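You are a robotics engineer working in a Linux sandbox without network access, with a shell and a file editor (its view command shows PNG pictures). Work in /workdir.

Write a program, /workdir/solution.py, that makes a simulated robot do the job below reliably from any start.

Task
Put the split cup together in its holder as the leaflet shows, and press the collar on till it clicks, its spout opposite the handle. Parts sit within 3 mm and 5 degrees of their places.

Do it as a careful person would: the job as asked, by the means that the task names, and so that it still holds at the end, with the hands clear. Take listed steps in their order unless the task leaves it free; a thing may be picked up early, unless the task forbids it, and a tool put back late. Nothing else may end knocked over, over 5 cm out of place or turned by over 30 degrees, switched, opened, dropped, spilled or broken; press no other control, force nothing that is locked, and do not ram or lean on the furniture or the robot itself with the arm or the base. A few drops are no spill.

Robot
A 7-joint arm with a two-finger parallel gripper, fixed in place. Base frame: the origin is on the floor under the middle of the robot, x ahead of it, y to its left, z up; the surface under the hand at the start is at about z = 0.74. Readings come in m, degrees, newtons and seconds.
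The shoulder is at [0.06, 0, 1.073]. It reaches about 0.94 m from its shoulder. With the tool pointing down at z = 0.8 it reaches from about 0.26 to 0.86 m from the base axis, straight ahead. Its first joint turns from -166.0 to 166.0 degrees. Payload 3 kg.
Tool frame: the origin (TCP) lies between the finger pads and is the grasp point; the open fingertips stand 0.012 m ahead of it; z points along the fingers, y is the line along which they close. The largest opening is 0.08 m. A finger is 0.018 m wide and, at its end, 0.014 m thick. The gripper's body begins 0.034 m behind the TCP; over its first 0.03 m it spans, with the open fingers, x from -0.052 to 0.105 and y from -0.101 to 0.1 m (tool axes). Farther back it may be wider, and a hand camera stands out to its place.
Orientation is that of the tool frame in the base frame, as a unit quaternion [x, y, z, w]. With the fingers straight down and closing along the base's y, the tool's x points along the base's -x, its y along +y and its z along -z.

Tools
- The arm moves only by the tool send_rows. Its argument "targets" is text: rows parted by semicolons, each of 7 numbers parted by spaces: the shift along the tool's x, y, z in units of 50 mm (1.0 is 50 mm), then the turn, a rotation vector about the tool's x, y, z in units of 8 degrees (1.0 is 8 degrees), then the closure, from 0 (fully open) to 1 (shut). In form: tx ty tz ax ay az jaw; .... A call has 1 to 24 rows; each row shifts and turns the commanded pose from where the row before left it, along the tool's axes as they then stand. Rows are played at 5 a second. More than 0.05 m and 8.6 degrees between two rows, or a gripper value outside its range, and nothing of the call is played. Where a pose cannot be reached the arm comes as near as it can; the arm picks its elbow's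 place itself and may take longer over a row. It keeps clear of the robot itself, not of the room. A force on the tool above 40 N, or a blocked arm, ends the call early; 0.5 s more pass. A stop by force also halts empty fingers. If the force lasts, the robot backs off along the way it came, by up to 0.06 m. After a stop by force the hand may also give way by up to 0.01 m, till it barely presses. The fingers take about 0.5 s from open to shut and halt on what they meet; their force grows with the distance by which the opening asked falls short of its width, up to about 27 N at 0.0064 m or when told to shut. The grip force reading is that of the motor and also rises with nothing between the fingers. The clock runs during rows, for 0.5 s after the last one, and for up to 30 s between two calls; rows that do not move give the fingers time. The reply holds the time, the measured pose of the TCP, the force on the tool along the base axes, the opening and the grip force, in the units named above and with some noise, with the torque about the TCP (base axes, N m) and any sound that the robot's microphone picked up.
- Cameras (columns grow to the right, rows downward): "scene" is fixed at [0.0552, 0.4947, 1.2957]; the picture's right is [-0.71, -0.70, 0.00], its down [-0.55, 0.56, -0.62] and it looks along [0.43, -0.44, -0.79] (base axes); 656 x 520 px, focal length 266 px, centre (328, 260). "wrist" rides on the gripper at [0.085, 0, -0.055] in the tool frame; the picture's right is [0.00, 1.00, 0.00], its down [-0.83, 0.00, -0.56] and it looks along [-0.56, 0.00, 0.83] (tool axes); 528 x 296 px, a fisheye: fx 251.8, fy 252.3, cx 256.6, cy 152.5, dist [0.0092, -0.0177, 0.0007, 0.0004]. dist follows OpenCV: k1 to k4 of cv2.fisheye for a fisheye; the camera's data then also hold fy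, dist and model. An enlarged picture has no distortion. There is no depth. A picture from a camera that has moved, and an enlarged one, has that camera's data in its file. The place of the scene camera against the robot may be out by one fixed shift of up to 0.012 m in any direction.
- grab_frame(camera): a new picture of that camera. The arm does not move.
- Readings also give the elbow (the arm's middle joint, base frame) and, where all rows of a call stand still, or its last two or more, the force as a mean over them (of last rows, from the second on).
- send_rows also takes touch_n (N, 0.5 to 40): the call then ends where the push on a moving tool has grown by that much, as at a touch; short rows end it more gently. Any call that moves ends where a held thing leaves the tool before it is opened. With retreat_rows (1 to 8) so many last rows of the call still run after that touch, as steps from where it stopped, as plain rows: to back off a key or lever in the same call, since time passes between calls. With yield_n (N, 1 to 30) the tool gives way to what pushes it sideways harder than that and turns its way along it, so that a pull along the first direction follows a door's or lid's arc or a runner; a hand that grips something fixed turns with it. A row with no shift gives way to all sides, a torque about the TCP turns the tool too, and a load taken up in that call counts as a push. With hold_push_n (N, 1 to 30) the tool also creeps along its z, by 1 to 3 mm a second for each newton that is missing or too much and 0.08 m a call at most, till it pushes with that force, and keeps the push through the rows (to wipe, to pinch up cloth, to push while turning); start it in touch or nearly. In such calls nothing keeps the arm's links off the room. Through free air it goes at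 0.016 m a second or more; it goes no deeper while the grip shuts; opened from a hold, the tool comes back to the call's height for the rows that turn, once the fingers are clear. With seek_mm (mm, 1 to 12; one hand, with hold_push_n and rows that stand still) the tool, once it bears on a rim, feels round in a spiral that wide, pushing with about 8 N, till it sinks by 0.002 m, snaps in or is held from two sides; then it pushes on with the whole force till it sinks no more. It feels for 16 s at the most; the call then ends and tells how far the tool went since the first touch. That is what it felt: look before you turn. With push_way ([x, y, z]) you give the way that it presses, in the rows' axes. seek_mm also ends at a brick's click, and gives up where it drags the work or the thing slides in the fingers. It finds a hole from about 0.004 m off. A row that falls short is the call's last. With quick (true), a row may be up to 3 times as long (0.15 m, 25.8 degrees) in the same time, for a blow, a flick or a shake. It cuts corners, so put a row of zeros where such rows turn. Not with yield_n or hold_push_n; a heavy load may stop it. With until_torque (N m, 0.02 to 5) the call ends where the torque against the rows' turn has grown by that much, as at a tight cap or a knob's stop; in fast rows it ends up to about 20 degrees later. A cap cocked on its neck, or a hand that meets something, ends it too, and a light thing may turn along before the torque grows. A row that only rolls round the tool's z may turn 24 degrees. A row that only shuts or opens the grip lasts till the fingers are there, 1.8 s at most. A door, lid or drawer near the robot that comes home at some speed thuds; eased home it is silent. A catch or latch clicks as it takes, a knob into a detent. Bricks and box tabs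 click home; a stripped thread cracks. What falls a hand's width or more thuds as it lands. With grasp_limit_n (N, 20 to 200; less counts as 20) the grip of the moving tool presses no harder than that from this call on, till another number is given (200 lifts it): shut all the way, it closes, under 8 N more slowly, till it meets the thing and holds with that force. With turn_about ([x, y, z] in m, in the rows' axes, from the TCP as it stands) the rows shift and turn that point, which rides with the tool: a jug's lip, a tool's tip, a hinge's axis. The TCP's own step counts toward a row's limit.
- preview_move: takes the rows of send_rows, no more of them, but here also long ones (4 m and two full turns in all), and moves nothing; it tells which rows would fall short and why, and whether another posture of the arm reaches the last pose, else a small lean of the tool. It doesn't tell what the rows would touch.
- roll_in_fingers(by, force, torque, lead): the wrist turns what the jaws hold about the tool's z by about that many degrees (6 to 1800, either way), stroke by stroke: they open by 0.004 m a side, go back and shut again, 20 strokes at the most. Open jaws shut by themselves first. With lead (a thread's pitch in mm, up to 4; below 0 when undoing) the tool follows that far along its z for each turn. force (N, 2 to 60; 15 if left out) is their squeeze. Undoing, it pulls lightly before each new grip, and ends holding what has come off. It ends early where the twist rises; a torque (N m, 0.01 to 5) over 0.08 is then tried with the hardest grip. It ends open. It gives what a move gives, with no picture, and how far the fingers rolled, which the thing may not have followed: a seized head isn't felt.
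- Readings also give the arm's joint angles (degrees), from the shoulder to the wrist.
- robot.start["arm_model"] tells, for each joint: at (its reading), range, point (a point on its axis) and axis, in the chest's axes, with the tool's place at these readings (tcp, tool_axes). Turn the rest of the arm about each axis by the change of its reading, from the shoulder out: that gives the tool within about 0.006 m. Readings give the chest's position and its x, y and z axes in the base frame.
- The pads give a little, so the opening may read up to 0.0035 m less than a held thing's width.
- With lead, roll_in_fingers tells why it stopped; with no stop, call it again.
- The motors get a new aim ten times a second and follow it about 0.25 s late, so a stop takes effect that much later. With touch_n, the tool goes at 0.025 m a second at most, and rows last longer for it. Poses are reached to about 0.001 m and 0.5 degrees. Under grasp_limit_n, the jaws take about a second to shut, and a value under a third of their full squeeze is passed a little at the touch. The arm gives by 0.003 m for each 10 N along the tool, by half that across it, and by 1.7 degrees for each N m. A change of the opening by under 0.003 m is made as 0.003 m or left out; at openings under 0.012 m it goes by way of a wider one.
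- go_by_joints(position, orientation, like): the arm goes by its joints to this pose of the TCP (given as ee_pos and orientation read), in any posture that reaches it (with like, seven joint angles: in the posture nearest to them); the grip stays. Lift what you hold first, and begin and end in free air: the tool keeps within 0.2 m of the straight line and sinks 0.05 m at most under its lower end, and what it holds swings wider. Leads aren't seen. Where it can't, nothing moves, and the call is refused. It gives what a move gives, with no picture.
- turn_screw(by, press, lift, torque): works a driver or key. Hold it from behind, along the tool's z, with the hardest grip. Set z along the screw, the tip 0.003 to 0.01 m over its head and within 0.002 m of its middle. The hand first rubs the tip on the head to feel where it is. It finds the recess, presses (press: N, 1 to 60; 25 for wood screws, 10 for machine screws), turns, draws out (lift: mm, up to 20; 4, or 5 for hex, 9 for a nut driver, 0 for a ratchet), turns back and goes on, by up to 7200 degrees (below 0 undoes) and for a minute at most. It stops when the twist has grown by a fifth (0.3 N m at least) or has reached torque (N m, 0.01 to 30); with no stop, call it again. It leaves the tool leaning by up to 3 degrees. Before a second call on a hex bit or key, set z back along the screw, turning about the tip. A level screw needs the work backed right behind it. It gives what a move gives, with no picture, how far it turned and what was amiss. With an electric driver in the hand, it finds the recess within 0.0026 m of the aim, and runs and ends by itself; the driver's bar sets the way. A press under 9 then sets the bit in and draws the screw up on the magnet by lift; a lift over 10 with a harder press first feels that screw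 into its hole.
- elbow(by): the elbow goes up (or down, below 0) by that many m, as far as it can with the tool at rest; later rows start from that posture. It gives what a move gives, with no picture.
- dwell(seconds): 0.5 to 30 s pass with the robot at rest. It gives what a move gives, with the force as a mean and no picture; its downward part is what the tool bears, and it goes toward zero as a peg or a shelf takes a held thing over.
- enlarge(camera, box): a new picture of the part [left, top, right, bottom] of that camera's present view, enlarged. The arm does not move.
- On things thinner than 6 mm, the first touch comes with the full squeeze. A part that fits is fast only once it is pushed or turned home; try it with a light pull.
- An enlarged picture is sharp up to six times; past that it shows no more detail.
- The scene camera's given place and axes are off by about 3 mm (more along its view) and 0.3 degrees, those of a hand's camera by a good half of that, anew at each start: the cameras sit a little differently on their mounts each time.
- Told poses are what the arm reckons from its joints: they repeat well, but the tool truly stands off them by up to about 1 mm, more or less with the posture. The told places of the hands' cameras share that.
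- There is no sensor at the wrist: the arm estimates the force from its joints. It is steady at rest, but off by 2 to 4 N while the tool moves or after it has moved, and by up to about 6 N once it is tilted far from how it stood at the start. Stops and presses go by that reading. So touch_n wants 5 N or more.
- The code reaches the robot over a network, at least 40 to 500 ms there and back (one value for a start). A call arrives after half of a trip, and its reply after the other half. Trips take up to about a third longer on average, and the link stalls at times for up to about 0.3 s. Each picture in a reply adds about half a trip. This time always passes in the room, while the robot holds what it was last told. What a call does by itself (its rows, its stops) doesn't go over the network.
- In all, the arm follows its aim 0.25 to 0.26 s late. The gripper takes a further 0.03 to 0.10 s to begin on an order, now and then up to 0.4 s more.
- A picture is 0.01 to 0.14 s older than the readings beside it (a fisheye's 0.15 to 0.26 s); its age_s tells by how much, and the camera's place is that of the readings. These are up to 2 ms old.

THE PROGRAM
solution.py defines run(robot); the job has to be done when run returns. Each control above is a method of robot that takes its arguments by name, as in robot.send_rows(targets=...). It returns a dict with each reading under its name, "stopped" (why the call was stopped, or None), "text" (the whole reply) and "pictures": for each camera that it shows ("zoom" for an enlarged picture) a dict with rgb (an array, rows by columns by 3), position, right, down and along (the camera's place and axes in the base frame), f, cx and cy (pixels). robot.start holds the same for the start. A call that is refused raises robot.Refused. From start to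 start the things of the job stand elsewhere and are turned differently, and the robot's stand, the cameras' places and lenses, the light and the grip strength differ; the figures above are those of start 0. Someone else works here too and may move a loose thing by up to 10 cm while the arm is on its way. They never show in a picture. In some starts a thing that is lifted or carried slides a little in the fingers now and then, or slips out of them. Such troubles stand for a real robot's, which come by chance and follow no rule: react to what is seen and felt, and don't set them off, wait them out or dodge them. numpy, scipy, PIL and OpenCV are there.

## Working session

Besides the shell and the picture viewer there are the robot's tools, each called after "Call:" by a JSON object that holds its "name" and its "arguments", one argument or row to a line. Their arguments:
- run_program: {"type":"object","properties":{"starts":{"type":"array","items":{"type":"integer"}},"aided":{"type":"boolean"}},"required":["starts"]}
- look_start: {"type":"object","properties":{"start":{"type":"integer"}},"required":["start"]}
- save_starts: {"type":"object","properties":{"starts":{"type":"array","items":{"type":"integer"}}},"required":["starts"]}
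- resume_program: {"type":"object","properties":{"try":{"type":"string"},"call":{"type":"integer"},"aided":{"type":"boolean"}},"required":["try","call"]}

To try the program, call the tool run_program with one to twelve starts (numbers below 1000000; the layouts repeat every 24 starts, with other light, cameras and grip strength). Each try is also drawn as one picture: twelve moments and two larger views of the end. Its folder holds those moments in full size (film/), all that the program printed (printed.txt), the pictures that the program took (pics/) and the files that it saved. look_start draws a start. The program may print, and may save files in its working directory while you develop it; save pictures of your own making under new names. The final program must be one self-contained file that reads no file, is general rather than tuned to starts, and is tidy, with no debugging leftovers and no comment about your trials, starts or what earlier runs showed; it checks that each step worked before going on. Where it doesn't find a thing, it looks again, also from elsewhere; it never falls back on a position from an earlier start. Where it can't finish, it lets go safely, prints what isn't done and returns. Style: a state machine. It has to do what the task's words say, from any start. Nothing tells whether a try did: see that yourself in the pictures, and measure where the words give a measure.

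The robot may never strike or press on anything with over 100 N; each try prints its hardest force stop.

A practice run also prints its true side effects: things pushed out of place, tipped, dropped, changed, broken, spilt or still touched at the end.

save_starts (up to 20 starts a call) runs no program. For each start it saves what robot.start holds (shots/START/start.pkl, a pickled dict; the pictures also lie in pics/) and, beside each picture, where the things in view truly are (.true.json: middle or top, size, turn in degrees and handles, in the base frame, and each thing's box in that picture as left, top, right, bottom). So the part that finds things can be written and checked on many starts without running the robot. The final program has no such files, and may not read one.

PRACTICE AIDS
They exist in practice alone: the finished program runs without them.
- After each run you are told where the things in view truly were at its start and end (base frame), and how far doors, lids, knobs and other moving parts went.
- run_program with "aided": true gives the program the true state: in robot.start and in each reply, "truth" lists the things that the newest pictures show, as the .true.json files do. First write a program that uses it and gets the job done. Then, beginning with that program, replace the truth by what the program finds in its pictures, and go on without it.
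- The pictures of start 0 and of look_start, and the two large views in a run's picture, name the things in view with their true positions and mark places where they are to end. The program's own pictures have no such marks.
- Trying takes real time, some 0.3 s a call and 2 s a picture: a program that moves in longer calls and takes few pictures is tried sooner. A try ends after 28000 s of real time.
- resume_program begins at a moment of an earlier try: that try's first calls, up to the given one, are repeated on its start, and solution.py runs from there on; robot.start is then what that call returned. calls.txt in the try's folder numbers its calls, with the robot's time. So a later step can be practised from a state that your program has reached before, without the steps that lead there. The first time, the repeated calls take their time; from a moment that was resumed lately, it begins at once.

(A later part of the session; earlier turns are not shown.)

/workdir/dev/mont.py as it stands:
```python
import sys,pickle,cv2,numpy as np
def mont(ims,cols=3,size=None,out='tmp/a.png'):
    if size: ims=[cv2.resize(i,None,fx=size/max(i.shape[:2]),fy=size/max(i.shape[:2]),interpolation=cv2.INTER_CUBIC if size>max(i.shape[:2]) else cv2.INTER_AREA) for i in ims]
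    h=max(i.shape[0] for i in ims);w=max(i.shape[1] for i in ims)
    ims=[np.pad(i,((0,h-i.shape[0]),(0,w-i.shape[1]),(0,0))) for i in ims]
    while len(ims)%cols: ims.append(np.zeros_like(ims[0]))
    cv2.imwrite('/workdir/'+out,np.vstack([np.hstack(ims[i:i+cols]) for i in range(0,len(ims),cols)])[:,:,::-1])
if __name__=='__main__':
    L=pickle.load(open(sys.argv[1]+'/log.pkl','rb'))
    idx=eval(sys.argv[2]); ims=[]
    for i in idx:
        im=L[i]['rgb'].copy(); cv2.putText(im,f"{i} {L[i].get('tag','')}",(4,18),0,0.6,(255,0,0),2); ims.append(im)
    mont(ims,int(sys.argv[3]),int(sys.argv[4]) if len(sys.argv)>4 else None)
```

```bash
cd /workdir; for s in 1 2 3; do echo == $s; grep -v -E "^OFF|  done|press" runs/011_start$s/printed.txt | cut -c1-330 | head -24; done; grep OFF runs/011_start1/printed.txt | head -8
```

```text
== 1
LAYOUT [('long divider', [0.023, 0.805, 0.775], -9.0, np.float64(0.806)), ('slide-in handle', [0.329, 0.603, 0.756], 172.0, np.float64(0.66)), ('spout collar', [0.383, 0.771, 0.752], -176.0, np.float64(0.836)), ('split cup body', [0.209, 0.787, 0.777], 0.0, np.float64(0.801)), ('slotted block', [0.013, 0.742, 0.751], -9.0, np.fl
    grip long divider in tool [ 0.4 -0.4 18. ] dyaw -0.0 tilt 2 h 58 w 0.0027 t 25.5
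    lift long divider in tool [ 0.5 -0.8 18.5] dyaw -0.0 tilt 1 h 59 w 0.0027 t 28.6
    above long divider in tool [ 0.5  0.3 18.3] dyaw 0.0 tilt 0 h 58 w 0.0027 t 32.4
    grip medium divider in tool [ 0.4 -0.9 18.4] dyaw 0.0 tilt 0 h 58 w 0.0027 t 48.1
    lift medium divider in tool [ 0.7 -0.5 19.3] dyaw 0.0 tilt 0 h 57 w 0.0027 t 51.1
    above medium divider in tool [ 0.3 -0.3 19. ] dyaw 0.1 tilt 4 h 60 w 0.0027 t 55.1
JAM medium divider [0.2045 0.8044 0.8553] [1.0, -1.5, -1.5]
    grip medium divider in tool [ 0.6 -0.7 19. ] dyaw 0.0 tilt 0 h 58 w 0.0027 t 69.2
    lift medium divider in tool [ 0.9 -1.1 19.5] dyaw 0.0 tilt 0 h 57 w 0.0027 t 72.2
    above medium divider in tool [ 0.7 -0.4 18.5] dyaw 0.0 tilt 0 h 57 w 0.0027 t 76.8
    grip short divider in tool [ 0.7 -1.  19.2] dyaw 0.0 tilt 0 h 58 w 0.0027 t 93.1
    lift short divider in tool [ 0.5 -0.5 20. ] dyaw 0.0 tilt 0 h 57 w 0.0027 t 96.1
    above short divider in tool [ 0.7 -0.8 19.2] dyaw 0.2 tilt 9 h 59 w 0.0027 t 99.9
JAM short divider [0.2056 0.8189 0.8557] [-0.1, -2.4, 0.5]
    grip short divider in tool [ 0.2 -0.5 18.5] dyaw 0.0 tilt 0 h 58 w 0.0027 t 114.2
    lift short divider in tool [ 0.4 -0.5 18.1] dyaw 0.0 tilt 0 h 57 w 0.0027 t 117.2
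    above short divider in tool [-0.  -0.2 18.6] dyaw 0.0 tilt 0 h 57 w 0.0027 t 121.0
  grasp handle 0 [0.08 0.  ] [0.326 0.603 0.772]
    grip handle in tool [ 2.7  0.2 15.8] dyaw 0.0 tilt 0 h 32 w 0.0133 t 144.2
    lift handle in tool [ 2.1  0.6 15.4] dyaw 0.0 tilt 0 h 32 w 0.0133 t 147.6
    above handle in tool [ 4.7 -0.6 16. ] dyaw 0.1 tilt 5 h 35 w 0.0133 t 156.3
    sank -2.4
  grasp collar -60 [0.048 0.027] [0.333 0.74  0.766]
== 2
LAYOUT [('long divider', [0.53, 0.613, 0.775], -17.0, np.float64(0.772)), ('slide-in handle', [0.617, 0.28, 0.756], 173.0, np.float64(0.623)), ('spout collar', [0.788, 0.325, 0.752], -160.0, np.float64(0.797)), ('split cup body', [0.669, 0.444, 0.777], -45.0, np.float64(0.754)), ('slotted block', [0.511, 0.552, 0.751], -17.0, np
    grip long divider in tool [ 0.1 -0.9 17.8] dyaw 0.0 tilt 0 h 58 w 0.0024 t 21.2
    lift long divider in tool [-0.3 -0.5 18. ] dyaw 0.0 tilt 0 h 58 w 0.0024 t 23.6
    above long divider in tool [-0.5 -0.  18.6] dyaw 0.0 tilt 0 h 57 w 0.0024 t 27.0
    grip medium divider in tool [-0.5  0.1 18.3] dyaw 0.0 tilt 0 h 58 w 0.0024 t 40.0
    lift medium divider in tool [-1.1  0.2 18.6] dyaw 0.0 tilt 0 h 58 w 0.0024 t 42.4
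    above medium divider in tool [-1.4 -0.3 18.6] dyaw 0.0 tilt 0 h 58 w 0.0024 t 45.6
    grip medium divider in tool [-0.5 -0.3 18.6] dyaw 0.0 tilt 0 h 58 w 0.0024 t 58.7
    lift medium divider in tool [-0.4 -0.3 19. ] dyaw 0.0 tilt 0 h 58 w 0.0024 t 61.1
    above medium divider in tool [-1.1 -0.4 18.8] dyaw 0.0 tilt 0 h 58 w 0.0024 t 64.3
    grip short divider in tool [-0.5 -0.7 19.8] dyaw 0.0 tilt 0 h 58 w 0.0024 t 77.8
    lift short divider in tool [-0.3 -0.3 30. ] dyaw 0.0 tilt 1 h 58 w 0.0022 t 80.2
    above short divider in tool [-0.4 -1.1 29.9] dyaw 0.0 tilt 1 h 58 w 0.0022 t 83.5
    grip short divider in tool [-0.6 -0.7 19.9] dyaw 0.0 tilt 0 h 58 w 0.0024 t 96.6
    lift short divider in tool [-0.5 -0.2 19.8] dyaw 0.0 tilt 0 h 58 w 0.0024 t 99.0
    above short divider in tool [-0.1 -0.5 19.8] dyaw 0.0 tilt 0 h 58 w 0.0024 t 102.0
  grasp handle 0 [0.08 0.  ] [0.614 0.28  0.772]
    grip handle in tool [ 3.5  0.3 17.4] dyaw 0.0 tilt 0 h 32 w 0.0132 t 123.5
    lift handle in tool [ 3.9 -0.2 17.4] dyaw 0.0 tilt 0 h 32 w 0.0132 t 126.3
    above handle in tool [ 2.4 -0.7 17.5] dyaw 0.0 tilt 0 h 32 w 0.0132 t 135.3
    sank 28.3
  grasp collar -90 [0.055 0.   ] [0.732 0.305 0.766]
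    grip collar in tool [  0.7 -58.6  14.4] dyaw -90.0 tilt 0 h 24 w 0.0029 t 154.7
    lift collar in tool [  0.9 -58.3  14.4] dyaw -89.0 tilt 0 h 24 w 0.0029 t 157.5
== 3
LAYOUT [('long divider', [0.452, 0.615, 0.775], -22.0, np.float64(0.729)), ('slide-in handle', [0.516, 0.192, 0.756], -122.0, np.float64(0.495)), ('spout collar', [0.707, 0.307, 0.752], -117.0, np.float64(0.716)), ('split cup body', [0.563, 0.409, 0.777], -45.0, np.float64(0.648)), ('slotted block', [0.428, 0.556, 0.751], -22.0,
    grip long divider in tool [ 0.5 -0.  18.8] dyaw 0.0 tilt 0 h 58 w 0.0024 t 22.8
    lift long divider in tool [ 0.9  0.8 18.8] dyaw 0.0 tilt 0 h 58 w 0.0024 t 25.3
    above long divider in tool [ 1.2  0.4 19.7] dyaw 0.0 tilt 0 h 58 w 0.0024 t 28.9
    grip medium divider in tool [-0.5  0.6 19. ] dyaw 0.0 tilt 0 h 58 w 0.0024 t 42.5
    lift medium divider in tool [-0.4  0.6 19.1] dyaw 0.0 tilt 0 h 58 w 0.0024 t 45.0
    above medium divider in tool [ 0.3  0.1 19.3] dyaw 0.0 tilt 0 h 58 w 0.0024 t 48.5
    grip medium divider in tool [ 1.2  0.4 19.7] dyaw 0.0 tilt 0 h 58 w 0.0024 t 62.4
    lift medium divider in tool [ 0.8  0.5 19.7] dyaw 0.0 tilt 0 h 58 w 0.0024 t 64.9
    above medium divider in tool [ 1.2  0.6 19.5] dyaw 0.0 tilt 0 h 58 w 0.0024 t 68.3
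    grip short divider in tool [ 1.3  0.8 20.2] dyaw 0.0 tilt 0 h 58 w 0.0024 t 82.2
    lift short divider in tool [ 0.9  0.2 20.8] dyaw 0.0 tilt 0 h 57 w 0.0024 t 84.8
    above short divider in tool [ 1.2  0.7 20.7] dyaw 0.0 tilt 0 h 58 w 0.0024 t 88.2
    grip short divider in tool [ 0.1  0.9 19.9] dyaw 0.0 tilt 0 h 58 w 0.0024 t 101.8
    lift short divider in tool [ 0.8  0.1 30.9] dyaw 0.0 tilt 0 h 58 w 0.002 t 104.4
    above short divider in tool [ 0.3  0.9 30.9] dyaw 0.0 tilt 0 h 58 w 0.002 t 107.7
  grasp handle 180 [0.08 0.  ] [0.514 0.189 0.772]
    grip handle in tool [-2.9 -0.3 18.1] dyaw 1.0 tilt 0 h 32 w 0.0132 t 126.7
    lift handle in tool [-2.7  0.1 17.4] dyaw 0.0 tilt 0 h 32 w 0.0132 t 129.6
    above handle in tool [-2.1  0.  17.2] dyaw 0.0 tilt 0 h 32 w 0.0132 t 134.1
    sank -3.8
MOVED collar [0.707, 0.307, 0.752] -117.0 [0.712, 0.305, 0.752] -117.0
  grasp collar -130 [ 0.042 -0.035] [0.659 0.28  0.766]
MOVED late collar [0.712, 0.305, 0.752] [0.706, 0.364, 0.752]
OFF [0.214 0.787 0.893] [ 0.6 -0.5 -1.9] [78.9, 65.4, -0.2, 41.4, 0.2, 73.1, -101.2] [0.8, -4.5, -1.3]
OFF [0.252 0.814 0.85 ] [ 1.1 -1.8 -0.3] [55.2, 91.6, 86.2, 35.9, -90.2, 76.8, -208.9] [0.7, -2.2, -3.3]
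OFF [0.254 0.814 0.84 ] [-0.5 -2.4 -0.4] [54.5, 92.2, 85.5, 37.0, -90.3, 75.9, -208.7] [-1.0, -2.7, -1.1]
OFF [0.254 0.814 0.794] [-0.5 -2.5 44.7] [54.5, 92.2, 85.5, 37.0, -90.3, 75.9, -208.7] [-1.0, -3.0, -1.2]
OFF [0.254 0.814 0.88 ] [-0.9 -3.   6.3] [54.0, 88.0, 85.6, 38.0, -87.6, 79.4, -209.1] [1.4, -1.1, -1.5]
OFF [0.204 0.787 0.878] [47.3 22.6  8.7] [53.3, 87.8, 85.3, 39.5, -87.8, 79.7, -208.8] [0.5, -1.6, -0.9]
OFF [0.204 0.787 0.843] [47.  23.6 30.3] [53.1, 88.6, 84.4, 39.8, -88.0, 78.1, -208.5] [0.7, -1.5, -1.3]
OFF [0.204 0.787 0.808] [47.5 24.3 50.1] [54.0, 89.7, 83.6, 38.4, -87.8, 76.8, -209.1] [1.1, -2.1, -1.3]
```

```bash
cd /workdir && cat > dev/logs.py <<'E'
import sys,pickle,json,glob,cv2,numpy as np
sys.path.insert(0,'/workdir/dev')
from mont import mont
def pic(run,e):
    f=f"{run}/pics/{e['n']:03d}_{e['cam']}"
    c=json.load(open(f+'.json'))
    for k in ('position','right','down','along','dist'):
        if k in c: c[k]=np.array(c[k])
    c['rgb']=cv2.imread(f+'.png')[:,:,::-1].copy()
    return c
def load(run):
    L=pickle.load(open(run+'/log.pkl','rb'))
    files=sorted(glob.glob(run+'/pics/*.png'),key=lambda f:int(f.split('/')[-1].split('_')[0]))
    files=[f for f in files if not f.split('/')[-1].startswith('000')]
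    if len(files)==len(L):
        for e,f in zip(L,files): e['n']=int(f.split('/')[-1].split('_')[0])
    else: print('count mismatch',run,len(files),len(L))
    return L
if __name__=='__main__':
    ims=[]
    for spec in sys.argv[3:]:
        run,tags=spec.split(':'); L=load(run)
        for tag in tags.split(','):
            k=0
            if '#' in tag: tag,k=tag.split('#'); k=int(k)
            e=[e for e in L if e['tag'].startswith(tag)][k]
            im=pic(run,e)['rgb']; cv2.putText(im,f"{run[-7:]} {e['tag']}",(4,18),0,0.6,(255,0,0),2); ims.append(im)
    mont(ims,int(sys.argv[1]),int(sys.argv[2]))
E
python3 dev/logs.py 4 400 "runs/011_start2:survey#1,cup,hover long,above long,above short,look handle#1,hover handle,above handle,highcup handle,above collar,highcup collar,set collar" "runs/011_start3:hover handle,above handle,highcup handle,hover collar"
```

```text
(no output)
```

View /workdir/tmp/a.png

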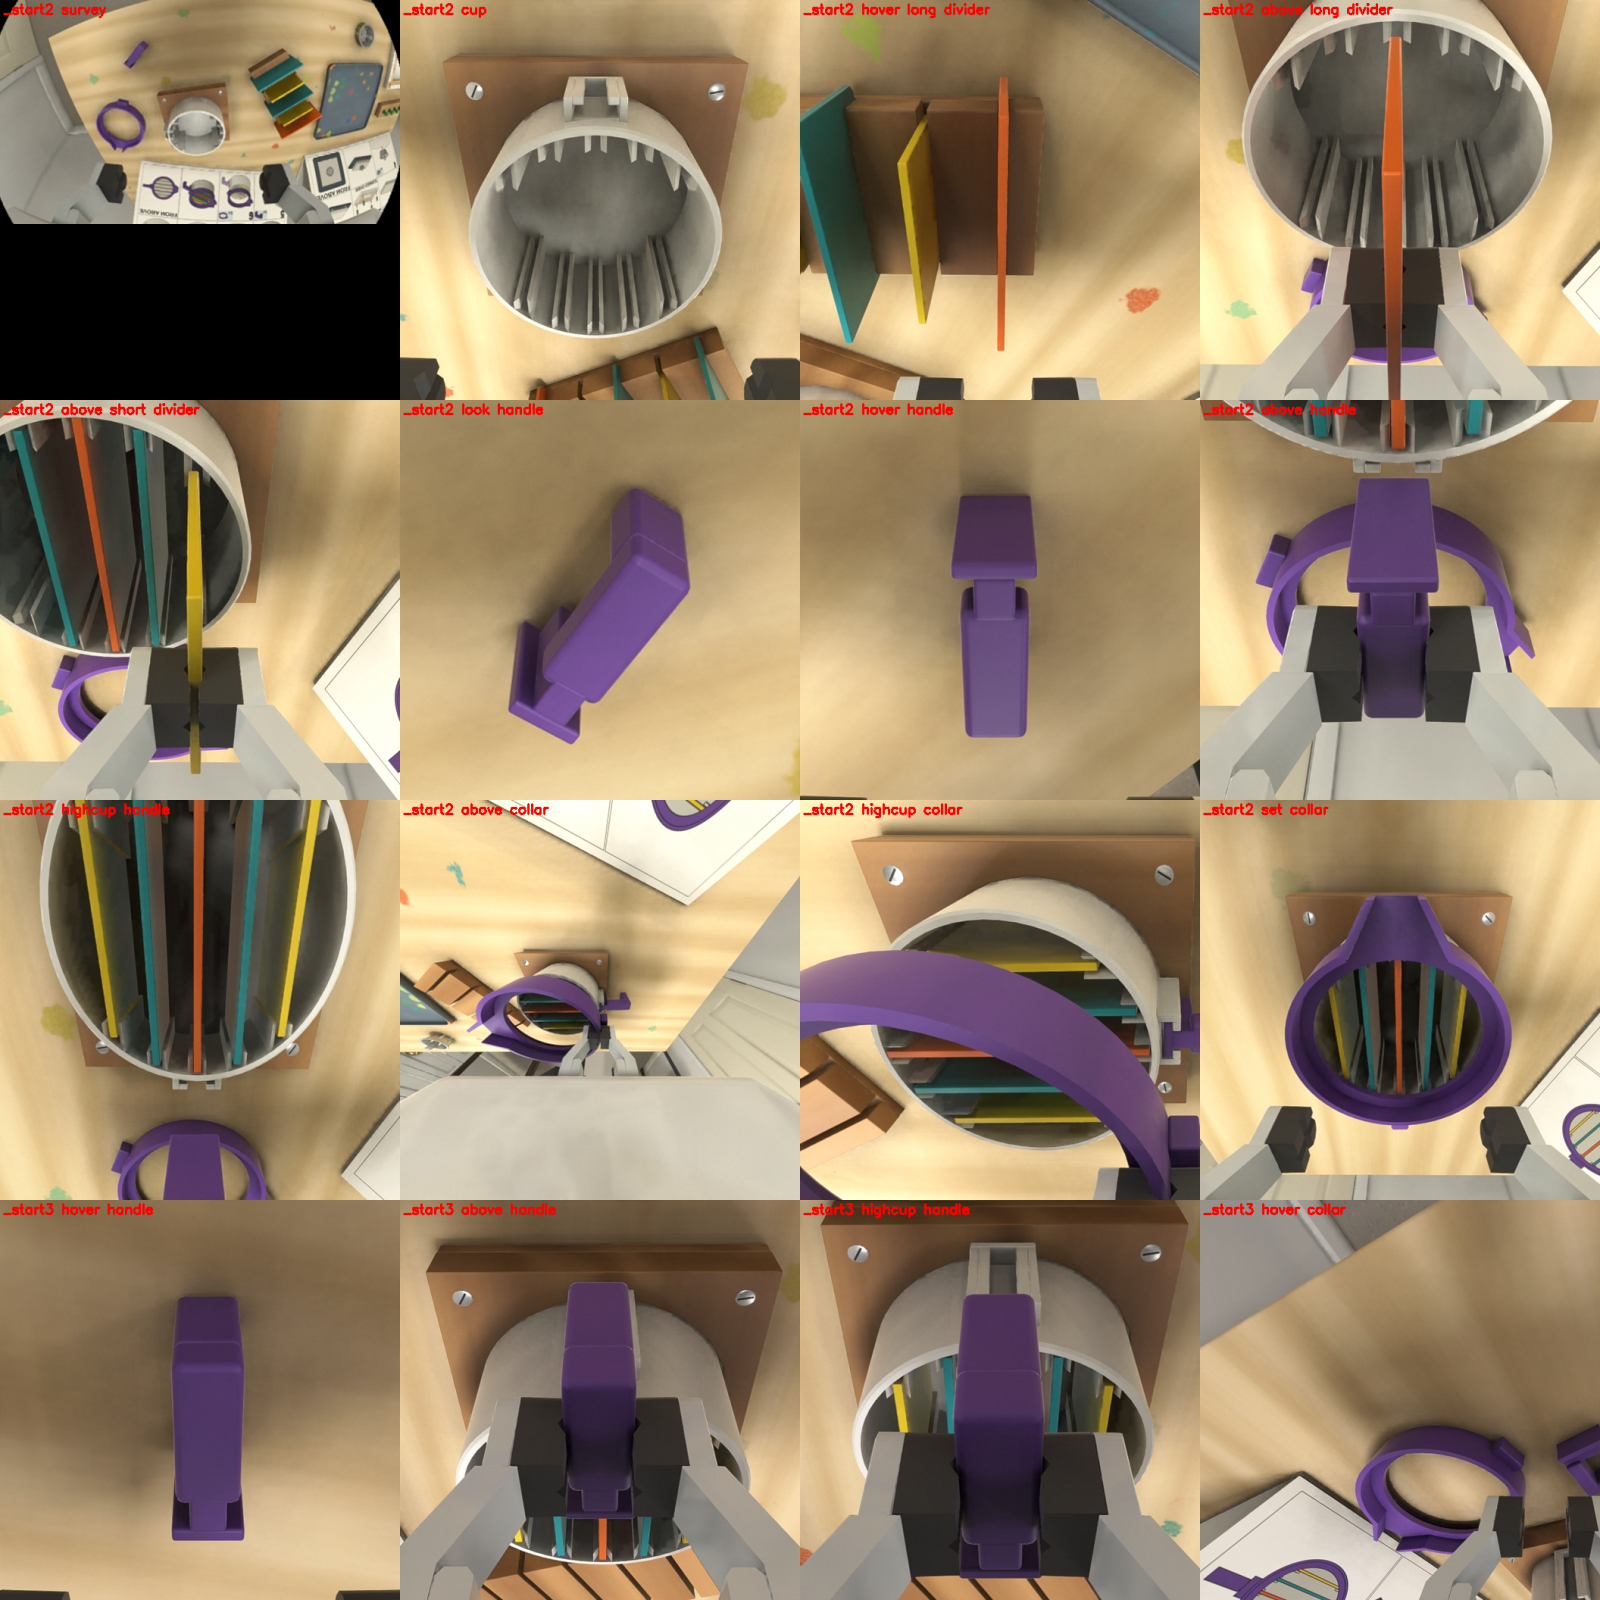

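```bash
cd /workdir && cat > dev/e7.py <<'E'
import numpy as np, cv2, pickle
from scipy.spatial.transform import Rotation as Rot
Z=np.array([0,0,1.]); SH=np.array([0.06,0,1.073]); R0=np.diag([-1.,1,-1])
def ax(yaw):
    a=np.radians(yaw); return np.array([np.cos(a),np.sin(a),0]),np.array([-np.sin(a),np.cos(a),0])
def wrap(a,c=0,per=360): return (a-c+per/2)%per-per/2+c
def azim(p): return np.degrees(np.arctan2(p[1],p[0]-0.06))
def rad(p): return np.hypot(p[1],p[0]-0.06)
def Rz(a): return Rot.from_euler('z',a,degrees=True).as_matrix()
def pose(p,R):
    T=np.eye(4); T[:3,:3]=R; T[:3,3]=p; return T
def down(p,yaw): return pose(p,Rz(yaw)@R0)
def shift(T,d):
    T=T.copy(); T[:3,3]+=d; return T
def project(c,P):
    d=np.asarray(P,float)-c['position']
    x=d@c['right'];y=d@c['down'];z=d@c['along']
    r=np.hypot(x,y)+1e-12; th=np.arctan2(r,z); k=c['dist']; t2=th*th
    td=th*(1+t2*(k[0]+t2*(k[1]+t2*(k[2]+t2*k[3]))))
    return np.stack([c['cx']+c['f']*td*x/r,c['cy']+c['fy']*td*y/r],-1)
def slack(T):
    z=T[:3,2]; w=T[:3,3]-0.2104*z-SH; h=w@z
    return 0.7193-np.hypot(h,np.linalg.norm(w-h*z)-0.088)
def leaned(T,pivot=None,m=0.005):
    pivot=T[:3,3] if pivot is None else pivot
    _,t=ax(azim(T[:3,3]))
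    for a in np.arange(0,40,0.25):
        L=Rot.from_rotvec(-t*np.radians(a)).as_matrix(); U=pose(pivot+L@(T[:3,3]-pivot),L@T[:3,:3])
        if slack(U)>=m: break
    return U
def split(T):
    z=-T[:3,2]; v=np.cross(Z,z); n=np.linalg.norm(v); tilt=v/max(n,1e-12)*np.arctan2(n,z[2])
    R=Rot.from_rotvec(-tilt).as_matrix()@T[:3,:3]
    return wrap(np.degrees(np.arctan2(-R[1,0],-R[0,0])),azim(T[:3,3])+45),tilt
class Lost(Exception): pass
class Arm:
    def __init__(s,robot):
        s.r=robot; s.jaw=0.0; s.take(robot.start); s.log=[]; s.aim=s.T.copy(); s.n=0
        s.cams={k:dict(v) for k,v in robot.start['pictures'].items()}
    def take(s,rep):
        s.rep=rep; s.p=np.array(rep['ee_pos']); s.R=Rot.from_quat(rep['orientation']).as_matrix(); s.T=pose(s.p,s.R)
        if 'heard' in rep: print('HEARD',rep['heard'],rep['time'])
    def play(s,poses,**k):
        for i in range(0,len(poses),24):
            rows=[];A=s.aim
            for B in poses[i:i+24]:
                D=np.linalg.inv(A)@B; rows.append(list(D[:3,3]/0.05)+list(Rot.from_matrix(D[:3,:3]).as_rotvec(degrees=True)/8)+[s.jaw]); A=B
            s.take(s.r.send_rows(targets='; '.join(' '.join('%.5f'%v for v in r) for r in rows),**k)); s.n+=1
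            if s.rep['stopped']:
                if 'as much as was asked' not in s.rep['stopped']: print('STOP',s.rep['time'],s.rep['stopped']); s.aim=s.T.copy()
                else: s.aim=pose(s.p,A[:3,:3])
                return True
            s.aim=A
        return False
    def go(s,T,step=0.03,width=None,still=1,free=True,**k):
        if width is not None: s.jaw=1-width/0.08
        T=leaned(T); (y0,t0),(y1,t1)=split(s.aim),split(T); p0,p1=s.aim[:3,3],T[:3,3]
        n=max(1,int(np.ceil(np.linalg.norm(p1-p0)/step)),int(np.ceil((abs(y1-y0)+np.degrees(np.linalg.norm(t1-t0)))/7)))
        poses=[pose(p0+(p1-p0)*t,Rot.from_rotvec(t0+(t1-t0)*t).as_matrix()@Rz(y0+(y1-y0)*t)@R0) for t in np.arange(1,n+1)/n]
        st=s.play(poses+[poses[-1]]*still,**k)
        if st and 'as much as was asked' not in s.rep['stopped']: raise Lost()
        if not st and free and np.linalg.norm(s.p-p1)>0.0015:
            if np.linalg.norm(s.p-p1)>0.003: print('OFF',np.round(p1,3),np.round((s.p-p1)*1000,1),s.rep['joint angles'],s.rep['contact_force'])
            else: s.aim[:3,3]=s.p
        j=s.rep['joint angles']
        if abs(j[2])>45: print('ELBOW',j,round(y1-azim(p1)))
        return st
    def settle(s,T,pivot):
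        loc=np.linalg.inv(T)@np.r_[pivot,1]; s.go(T); out=[]
        for i in range(3):
            e=pivot-(s.T@loc)[:3]; out.append(np.round(e[:2]*1000,2).tolist())
            if np.hypot(*e[:2])<0.0002 or i==2: break
            s.aim[:3,3]=T[:3,3]-e; s.go(T,free=False)
        print('    settle',out,'rot',np.round(Rot.from_matrix(s.R@T[:3,:3].T).as_rotvec(degrees=True),2))
    def up(s,z,**k): return s.go(shift(s.aim,(z-s.aim[2,3])*Z),**k)
    def grip(s,width):
        s.jaw=1-width/0.08; s.play([s.aim]*2); return s.rep['width']
    def note(s,r,cam,tag):
        s.n+=1
        s.log.append(dict(n=s.n,cam=cam,tag=tag,p=s.p.copy(),R=s.R.copy(),width=s.rep['width'],truth=r.get('truth'),time=s.rep['time'])); return r.get('truth')
    def grab(s,tag,cam='wrist'): return s.note(s.r.grab_frame(camera=cam),cam,tag)
    def zoom(s,tag,pts):
        c=dict(s.cams['wrist']); st=s.r.start; p0=np.array(st['ee_pos']); R0=Rot.from_quat(st['orientation']).as_matrix()
        uv=project(c,p0+(np.array(pts)-s.p)@s.R@R0.T)
        lo=np.clip(uv.min(0),0,[500,270]); hi=np.clip(uv.max(0),lo+20,[528,296])
        return s.note(s.r.enlarge(camera='wrist',box=[int(lo[0]),int(lo[1]),int(hi[0]),int(hi[1])]),'zoom',tag)
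def cyl(c,r,z0,z1):
    a=np.linspace(0,2*np.pi,16); return [[c[0]+r*np.cos(t),c[1]+r*np.sin(t),z] for t in a for z in (z0,z1)]
def find(T,name,near=None):
    L=[t for t in T if name in t['name']]
    if near is not None: L.sort(key=lambda t:np.linalg.norm(np.array(t['centre'])-near))
    return L
def inhand(a,T,name,tag,ref=None):
    L=find(T,name,a.p)
    if not L: print('   ',tag,name,'not in truth'); return ref
    t=L[0]; v=a.R.T@(np.array(t['centre'])-a.p)
    if ref is not None and np.linalg.norm(v-ref)>0.002: print('SLID',tag,name,np.round((v-ref)*1000,1),'tilt',t['tilt'],'h',round(1000*(t['foot_top_z'][1]-t['foot_top_z'][0])),'w',a.rep['width'],'t',a.rep['time'])
    return v
def okyaw(yaw,p): return -97<wrap(yaw-azim(p),45)<178
def lost(a,name):
    a.r.dwell(seconds=1); a.n+=1
    T=a.grab('lost')+a.grab('lost','scene'); print('LOST',name,'at',a.p,'w',a.rep['width'],[(t['centre'],t['yaw'],t['tilt'],t['foot_top_z']) for t in find(T,name,a.p)[:1]])
    a.grip(0.012); a.up(0.93); a.grab('lost'); a.grip(0.03)
def run(robot):
    a=Arm(robot)
    try: job(a)
    finally: pickle.dump(a.log,open('log.pkl','wb'))
def job(a):
    T=a.r.start['truth']
    g=np.mean([t['centre'] for t in find(T,'collar')+find(T,'divider')+find(T,'handle')],0)
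    for i in range(2):
        e,_=ax(azim(g)); p=g-0.14*e; p[2]=1.02
        a.go(down(p,azim(g)),width=0.08); T=a.grab('survey')
        if find(T,'cup body'): g=np.array(find(T,'cup body')[0]['centre'])
    T=T+a.grab('scene','scene')+a.r.start['truth']
    cup=find(T,'cup body')[0]; cy=cup['yaw']; ex,ey=ax(cy); c=np.array(cup['centre'])-0.0045*ex; c[2]=0.808
    seen={}
    for t in T: seen.setdefault((t['name'],tuple(t['centre'])),t)
    T=list(seen.values())
    print('LAYOUT',[(t['name'],t['centre'][:2],t['yaw'],float(round(rad(t['centre']),3))) for t in T if any(k in t['name'] for k in('cup','long','collar','handle','block'))])
    for d in (0,90,180):
        e,_=ax(cy+d); a.go(down(c+0.085*Z-0.02*ax(azim(c))[0],cy+d)); a.zoom('cup',cyl(c,0.075,0.76,0.81))
    divs=find(T,'long div')+find(T,'medium div')+find(T,'short div')
    for d,off in zip(divs,(0,0.017,-0.017,0.034,-0.034)):
      try:
        name=d['name']
        for k in range(3):
            p=np.array(d['centre']); p[2]=0.804-0.010
            yaw=wrap(d['yaw'],azim(p)+65,180)
            a.go(down(p+0.085*Z,yaw),width=0.016); T2=a.zoom('hover '+name,cyl(p,0.065,0.746,0.804))
            d2=find(T2,name,np.array(d['centre']))
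            if not d2 or np.linalg.norm(np.array(d2[0]['centre'])-d['centre'])<0.003: break
            print('MOVED',name,d['centre'],d['yaw'],d2[0]['centre'],d2[0]['yaw']); d=d2[0]
        G=leaned(down(p,yaw)); a.go(shift(G,0.028*Z)); a.go(G,step=0.01,touch_n=10); a.grip(0)
        box=lambda:[a.p+a.R@np.array(v) for v in [(0.056,0.01,0.05),(0.056,-0.01,0.05),(-0.055,0.03,-0.012),(-0.055,-0.03,-0.012),(0.056,0.015,-0.012),(0.056,-0.015,-0.012)]]
        v=inhand(a,a.zoom('grip '+name,box()),name,'grip')
        a.go(shift(G,0.025*Z),step=0.01,still=0); a.up(0.885); v=inhand(a,a.zoom('lift '+name,box()),name,'lift',v)
        q=c+off*ey
        a.go(leaned(down(q+0.075*Z,cy+180),q+0.025*Z)); v=inhand(a,a.zoom('above '+name,box()),name,'above',v); a.zoom('abovecup '+name,cyl(c,0.065,0.76,0.81))
        Q=down(q,cy+180); Q=shift(Q,-Q[:3,:3]@(v*[1,0,1]+[0,0,0.029])); Q=leaned(Q,q-0.003*Z)
        a.settle(shift(Q,0.003*Z),q+0.003*Z)
        if a.go(shift(Q,Q[:3,2]*0.028),step=0.004,touch_n=10): print('JAM',name,round((Q[2,3]-a.p[2])*1000,1),np.degrees(np.linalg.norm(split(Q)[1])))
        a.grip(0.016); a.up(0.885); t=find(a.zoom('done '+name,cyl(c,0.065,0.76,0.81)),name,q); print('    done',t and (t[0]['centre'],t[0]['tilt']))
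      except Lost: lost(a,name)
    for name in ('handle','collar'):
      try:
        d=find(T,name)[0]
        for kk in range(2):
          for k in range(3):
            p=np.array(d['centre']); e,_=ax(azim(p)); v=p-0.05*e; v[2]=0.92
            a.up(0.92,still=0); a.go(down(v,azim(p)),width=0.08); T2=a.grab('look '+name); a.zoom('look '+name,cyl(p,0.085 if name=='collar' else 0.04,0.74,0.77))
            d2=find(T2,name)
            if not d2 or np.linalg.norm(np.array(d2[0]['centre'])-d['centre'])<0.003: break
            print('MOVED',name,d['centre'],d['yaw'],d2[0]['centre'],d2[0]['yaw']); d=d2[0]
          hx,hy=ax(d['yaw']); best=[]
          if name=='handle':
            for f in (0,180):
                g=p-0.002*hx; g[2]=0.770; e,_=ax(d['yaw']+f)
                best.append((okyaw(d['yaw']+f,g)+min(0.1,np.linalg.norm((g-0.085*e-c)[:2]))+f/1e4,f,np.array([0.0545+0.0227-0.002,0]),g))
          else:
            k0=p+0.0042*hx
            for an in range(-140,141,10):
                for f in (an+90,an-90):
                    g=k0+0.055*ax(d['yaw']+an)[0]; g[2]=0.7655; e,e2=ax(d['yaw']+f); q=c+0.055*ax(cy+an)[0]
                    clear=min(np.linalg.norm((g+w-c-u*ex)[:2])-r for w in (-0.085*e,0.08*e2,-0.08*e2,0*e) for u,r in ((0,0.075),(0.08,0.04)))
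                    best.append((okyaw(d['yaw']+f,g)+okyaw(cy+f,q)+10*min(0.02,clear)-10*max(0,rad(g)-0.77)-10*max(0,rad(q)-0.77)-0.3*rad(g),f,0.055*ax(an)[0][:2],g))
          _,f,o,g=max(best,key=lambda b:b[0])
          if name=='handle':
            e,e2=ax(d['yaw']+f)
            if min(np.linalg.norm((g+w-c)[:2]) for w in (-0.085*e,0.08*e2,-0.08*e2,0*e))<0.09: g[2]=0.7765
          print('  grasp',name,f,np.round(o,3),np.round(g,3))
          G=leaned(down(g,d['yaw']+f))
          a.go(shift(G,(0.92-g[2])*Z),width=0.04 if name=='handle' else 0.018); a.up(0.83)
          T2=a.zoom('hover '+name,cyl(p,0.085 if name=='collar' else 0.04,0.74,0.77))+a.grab('hover '+name); d2=find(T2,name)
          if d2 and np.linalg.norm(np.array(d2[0]['centre'])-d['centre'])>0.003: print('MOVED late',name,d['centre'],d['yaw'],d2[0]['centre'],d2[0]['yaw']); d=d2[0]
          else: break
        a.go(G,step=0.01,touch_n=10); a.grip(0); rel=a.R.T@(p-a.p)
        box=lambda: cyl(a.p+a.R@rel,0.07 if name=='collar' else 0.035,a.p[2]-0.03,a.p[2]+0.002)
        v0=inhand(a,a.zoom('grip '+name,box()),name,'grip',rel)
        a.go(shift(G,0.03*Z),step=0.01,still=0); a.up(0.88); v=inhand(a,a.zoom('lift '+name,box()),name,'lift',v0)
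        q=c+o[0]*ex+o[1]*ey; q[2]=(0.797 if name=='handle' else 0.808)+g[2]-0.74
        a.go(down([q[0],q[1],0.88],cy+f)); a.zoom('highcup '+name,cyl(c,0.065,0.76,0.81)); v=inhand(a,a.zoom('above '+name,box()),name,'above',v)
        Q=down(q,cy+f)
        if np.linalg.norm(v-v0)>0.002: Q=shift(Q,-Q[:3,:3]@(v-v0))
        piv=c+0.056*ex-0.011*Z if name=='handle' else c
        Q=leaned(Q,piv)
        a.settle(shift(Q,0.004*Z),piv+0.004*Z)
        a.go(shift(Q,0.04*Q[:3,2]),step=0.004,touch_n=8); print('    sank',round((Q[2,3]-a.p[2])*1000,1),a.rep['contact_force'])
        a.grip(0.035 if name=='handle' else 0.016); a.up(0.88); t=find(a.zoom('done '+name,cyl(c,0.1,0.76,0.82)),name); print('    done',t and (t[0]['centre'],t[0]['tilt']))
      except Lost: lost(a,name)
    y=azim(c)
    a.go(down(c+0.075*Z,y),width=0.066); a.zoom('set collar',cyl(c,0.085,0.78,0.825)); P=leaned(down(c+0.017*Z,y),c+0.005*Z); a.go(shift(P,0.018*Z))
    a.go(shift(P,-0.015*Z),step=0.003,touch_n=6); z0=a.p[2]
    for dz in (0.008,0.003,0.002,0.002,0.002):
        try: a.go(shift(a.aim,-dz*Z),step=0.002,free=False)
        except Lost: break
        if 'heard' in a.rep: break
    print('  press',round((z0-a.p[2])*1000,1),a.rep['contact_force'])
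    a.up(0.89); a.zoom('end',cyl(c,0.1,0.78,0.825))
_run=run
def run(robot):
    import io,contextlib
    b=io.StringIO()
    try:
        with contextlib.redirect_stdout(b): _run(robot)
    finally: open('out.txt','w').write(b.getvalue())
E
cp dev/e7.py solution.py
```

```text
(no output)
```

Call:
{"name": "run_program", "arguments": {
  "starts": [1,4,5,6,7,8],
  "aided": true
}}

```text
start 1: the program ran to its end; ended at 218 s after 164 calls; force stops 0; side effects: none; picture: runs/012_start1/film.png
truly, at the start (base frame, m): short divider middle [0.018, 0.774, 0.775], turned -9.0 degrees; medium divider middle [0.003, 0.679, 0.775], turned -9.0 degrees; long divider middle [0.023, 0.805, 0.775], turned -9.0 degrees; medium divider middle [0.013, 0.742, 0.775], turned -9.0 degrees; short divider middle [0.008, 0.711, 0.775], turned -9.0 degrees; slide-in handle middle [0.329, 0.603, 0.756], turned 172.0 degrees; spout collar middle [0.383, 0.771, 0.752], turned -176.0 degrees; pouring strainer middle [-0.195, 0.627, 0.757], turned 0.0 degrees
truly, at the end (base frame, m): short divider middle [0.205, 0.82, 0.779], turned 0.0 degrees; medium divider middle [0.205, 0.803, 0.779], turned 0.0 degrees; long divider middle [0.205, 0.786, 0.779], turned 0.0 degrees; medium divider middle [0.205, 0.769, 0.779], turned 0.0 degrees; short divider middle [0.205, 0.752, 0.779], turned 0.0 degrees; slide-in handle middle [0.299, 0.786, 0.748], turned 19.0 degrees; spout collar middle [0.249, 0.845, 0.787], turned -68.0 degrees; split cup body middle [0.209, 0.786, 0.777], turned 0.0 degrees; slotted block middle [0.013, 0.741, 0.751], turned -9.0 degrees; split cup leaflet middle [0.215, 1.03, 0.873], turned 15.0 degrees; drip tray middle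 [-0.195, 0.802, 0.747], turned 0.0 degrees

start 4: the program ran to its end; ended at 205 s after 163 calls; force stops 0; side effects: none; picture: runs/012_start4/film.png
truly, at the start (base frame, m): short divider middle [0.024, 0.758, 0.775], turned 1.0 degrees; medium divider middle [0.026, 0.662, 0.775], turned 1.0 degrees; long divider middle [0.024, 0.79, 0.775], turned 1.0 degrees; medium divider middle [0.025, 0.726, 0.775], turned 1.0 degrees; short divider middle [0.025, 0.694, 0.775], turned 1.0 degrees; slide-in handle middle [0.106, 0.517, 0.756], turned -70.0 degrees; spout collar middle [0.226, 0.536, 0.752], turned -2.0 degrees; pouring strainer middle [-0.195, 0.527, 0.757], turned 0.0 degrees; slotted block middle [0.025, 0.726, 0.751], turned 1.0 degrees; drip tray middle [-0.195, 0.702, 0.747], turned 0.0 degrees; split cup body middle [0.209, 0.687, 0.777], turned 0.0 degrees
truly, at the end (base frame, m): short divider middle [0.204, 0.721, 0.779], turned 1.0 degrees; medium divider middle [0.204, 0.704, 0.779], turned 1.0 degrees; long divider middle [0.206, 0.687, 0.779], turned 1.0 degrees; medium divider middle [0.205, 0.67, 0.779], turned 1.0 degrees; short divider middle [0.206, 0.653, 0.779], turned 1.0 degrees; slide-in handle middle [0.282, 0.688, 0.782], turned 1.0 degrees; spout collar middle [0.201, 0.687, 0.812], turned 1.0 degrees; split cup body middle [0.209, 0.687, 0.777], turned 1.0 degrees; slotted block middle [0.025, 0.727, 0.751], turned 1.0 degrees; split cup leaflet middle [0.189, 0.958, 0.873], turned 8.0 degrees; drip tray middle [-0.195, 0.702, 0.747], turned 0.0 degrees

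start 5: the program ran to its end; ended at 194 s after 166 calls; force stops 0; side effects: none; picture: runs/012_start5/film.png
truly, at the start (base frame, m): short divider middle [0.003, 0.524, 0.775], turned 0.0 degrees; medium divider middle [0.003, 0.428, 0.775], turned 0.0 degrees; long divider middle [0.004, 0.556, 0.775], turned 0.0 degrees; medium divider middle [0.003, 0.492, 0.775], turned 0.0 degrees; short divider middle [0.003, 0.46, 0.775], turned 0.0 degrees; slide-in handle middle [0.198, 0.479, 0.756], turned 177.0 degrees; spout collar middle [0.36, 0.595, 0.752], turned 44.0 degrees; split cup body middle [0.159, 0.587, 0.777], turned 0.0 degrees
truly, at the end (base frame, m): short divider middle [0.154, 0.621, 0.779], turned 1.0 degrees; medium divider middle [0.155, 0.604, 0.779], turned 0.0 degrees; long divider middle [0.155, 0.587, 0.779], turned 0.0 degrees; medium divider middle [0.155, 0.57, 0.779], turned 1.0 degrees; short divider middle [0.156, 0.553, 0.779], turned 1.0 degrees; slide-in handle middle [0.232, 0.588, 0.782], turned 1.0 degrees; spout collar middle [0.339, 0.674, 0.752], turned 43.0 degrees; split cup body middle [0.159, 0.587, 0.777], turned 1.0 degrees; slotted block middle [0.003, 0.492, 0.751], turned 0.0 degrees; split cup leaflet middle [0.158, 0.872, 0.873], turned -9.0 degrees; drip tray middle [-0.245, 0.602, 0.747], turned 0.0 degrees

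start 6: the program ran to its end; ended at 189 s after 165 calls; force stops 0; side effects: none; picture: runs/012_start6/film.png
truly, at the start (base frame, m): short divider middle [0.499, 0.544, 0.775], turned -38.0 degrees; medium divider middle [0.44, 0.469, 0.775], turned -38.0 degrees; long divider middle [0.519, 0.569, 0.775], turned -38.0 degrees; medium divider middle [0.479, 0.519, 0.775], turned -38.0 degrees; short divider middle [0.459, 0.494, 0.775], turned -38.0 degrees; slide-in handle middle [0.738, 0.199, 0.756], turned -117.0 degrees; spout collar middle [0.801, 0.318, 0.752], turned -158.0 degrees
truly, at the end (base frame, m): short divider middle [0.69, 0.472, 0.779], turned -44.0 degrees; medium divider middle [0.678, 0.459, 0.779], turned -45.0 degrees; long divider middle [0.667, 0.447, 0.779], turned -44.0 degrees; medium divider middle [0.655, 0.435, 0.779], turned -45.0 degrees; short divider middle [0.642, 0.423, 0.779], turned -45.0 degrees; slide-in handle middle [0.721, 0.393, 0.782], turned -45.0 degrees; spout collar middle [0.664, 0.45, 0.812], turned -46.0 degrees; split cup body middle [0.67, 0.444, 0.777], turned -45.0 degrees; slotted block middle [0.479, 0.518, 0.751], turned -38.0 degrees; split cup leaflet middle [0.867, 0.635, 0.873], turned -45.0 degrees; drip tray middle [0.394, 0.74, 0.747], turned -45.0 degrees

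start 7: the program ran to its end; ended at 209 s after 161 calls; force stops 0; side effects: none; picture: runs/012_start7/film.png
truly, at the start (base frame, m): short divider middle [0.466, 0.462, 0.775], turned -80.0 degrees; medium divider middle [0.372, 0.445, 0.775], turned -80.0 degrees; long divider middle [0.498, 0.468, 0.775], turned -80.0 degrees; medium divider middle [0.435, 0.457, 0.775], turned -80.0 degrees; short divider middle [0.403, 0.451, 0.775], turned -80.0 degrees; slide-in handle middle [0.419, 0.151, 0.756], turned -106.0 degrees; spout collar middle [0.586, 0.122, 0.752], turned 61.0 degrees; split cup body middle [0.528, 0.302, 0.777], turned -45.0 degrees
truly, at the end (base frame, m): short divider middle [0.549, 0.329, 0.779], turned -45.0 degrees; medium divider middle [0.537, 0.317, 0.779], turned -45.0 degrees; long divider middle [0.525, 0.305, 0.779], turned -45.0 degrees; medium divider middle [0.513, 0.293, 0.779], turned -45.0 degrees; short divider middle [0.501, 0.281, 0.779], turned -45.0 degrees; slide-in handle middle [0.579, 0.251, 0.782], turned -45.0 degrees; spout collar middle [0.522, 0.308, 0.812], turned -45.0 degrees; split cup body middle [0.528, 0.302, 0.777], turned -45.0 degrees; slotted block middle [0.434, 0.457, 0.751], turned -80.0 degrees; split cup leaflet middle [0.713, 0.512, 0.873], turned -54.0 degrees; drip tray middle [0.252, 0.599, 0.747], turned -45.0 degrees

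start 8: the program ran to its end; ended at 180 s after 170 calls; force stops 0; side effects: none; picture: runs/012_start8/film.png
truly, at the start (base frame, m): short divider middle [-0.009, 0.803, 0.775], turned -4.0 degrees; medium divider middle [-0.017, 0.707, 0.775], turned -4.0 degrees; long divider middle [-0.007, 0.835, 0.775], turned -4.0 degrees; medium divider middle [-0.012, 0.771, 0.775], turned -4.0 degrees; short divider middle [-0.014, 0.739, 0.775], turned -4.0 degrees; slide-in handle middle [0.35, 0.597, 0.756], turned -129.0 degrees; spout collar middle [0.34, 0.723, 0.752], turned -3.0 degrees
truly, at the end (base frame, m): short divider middle [0.156, 0.771, 0.779], turned 0.0 degrees; medium divider middle [0.156, 0.755, 0.779], turned 0.0 degrees; long divider middle [0.155, 0.737, 0.779], turned 0.0 degrees; medium divider middle [0.155, 0.72, 0.779], turned 0.0 degrees; short divider middle [0.156, 0.704, 0.779], turned 0.0 degrees; slide-in handle middle [0.232, 0.738, 0.782], turned 0.0 degrees; spout collar middle [0.151, 0.737, 0.812], turned 1.0 degrees; split cup body middle [0.159, 0.738, 0.777], turned 0.0 degrees; slotted block middle [-0.01, 0.789, 0.751], turned -4.0 degrees; split cup leaflet middle [0.13, 1.007, 0.873], turned 1.0 degrees; drip tray middle [-0.245, 0.752, 0.747], turned 0.0 degrees
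```

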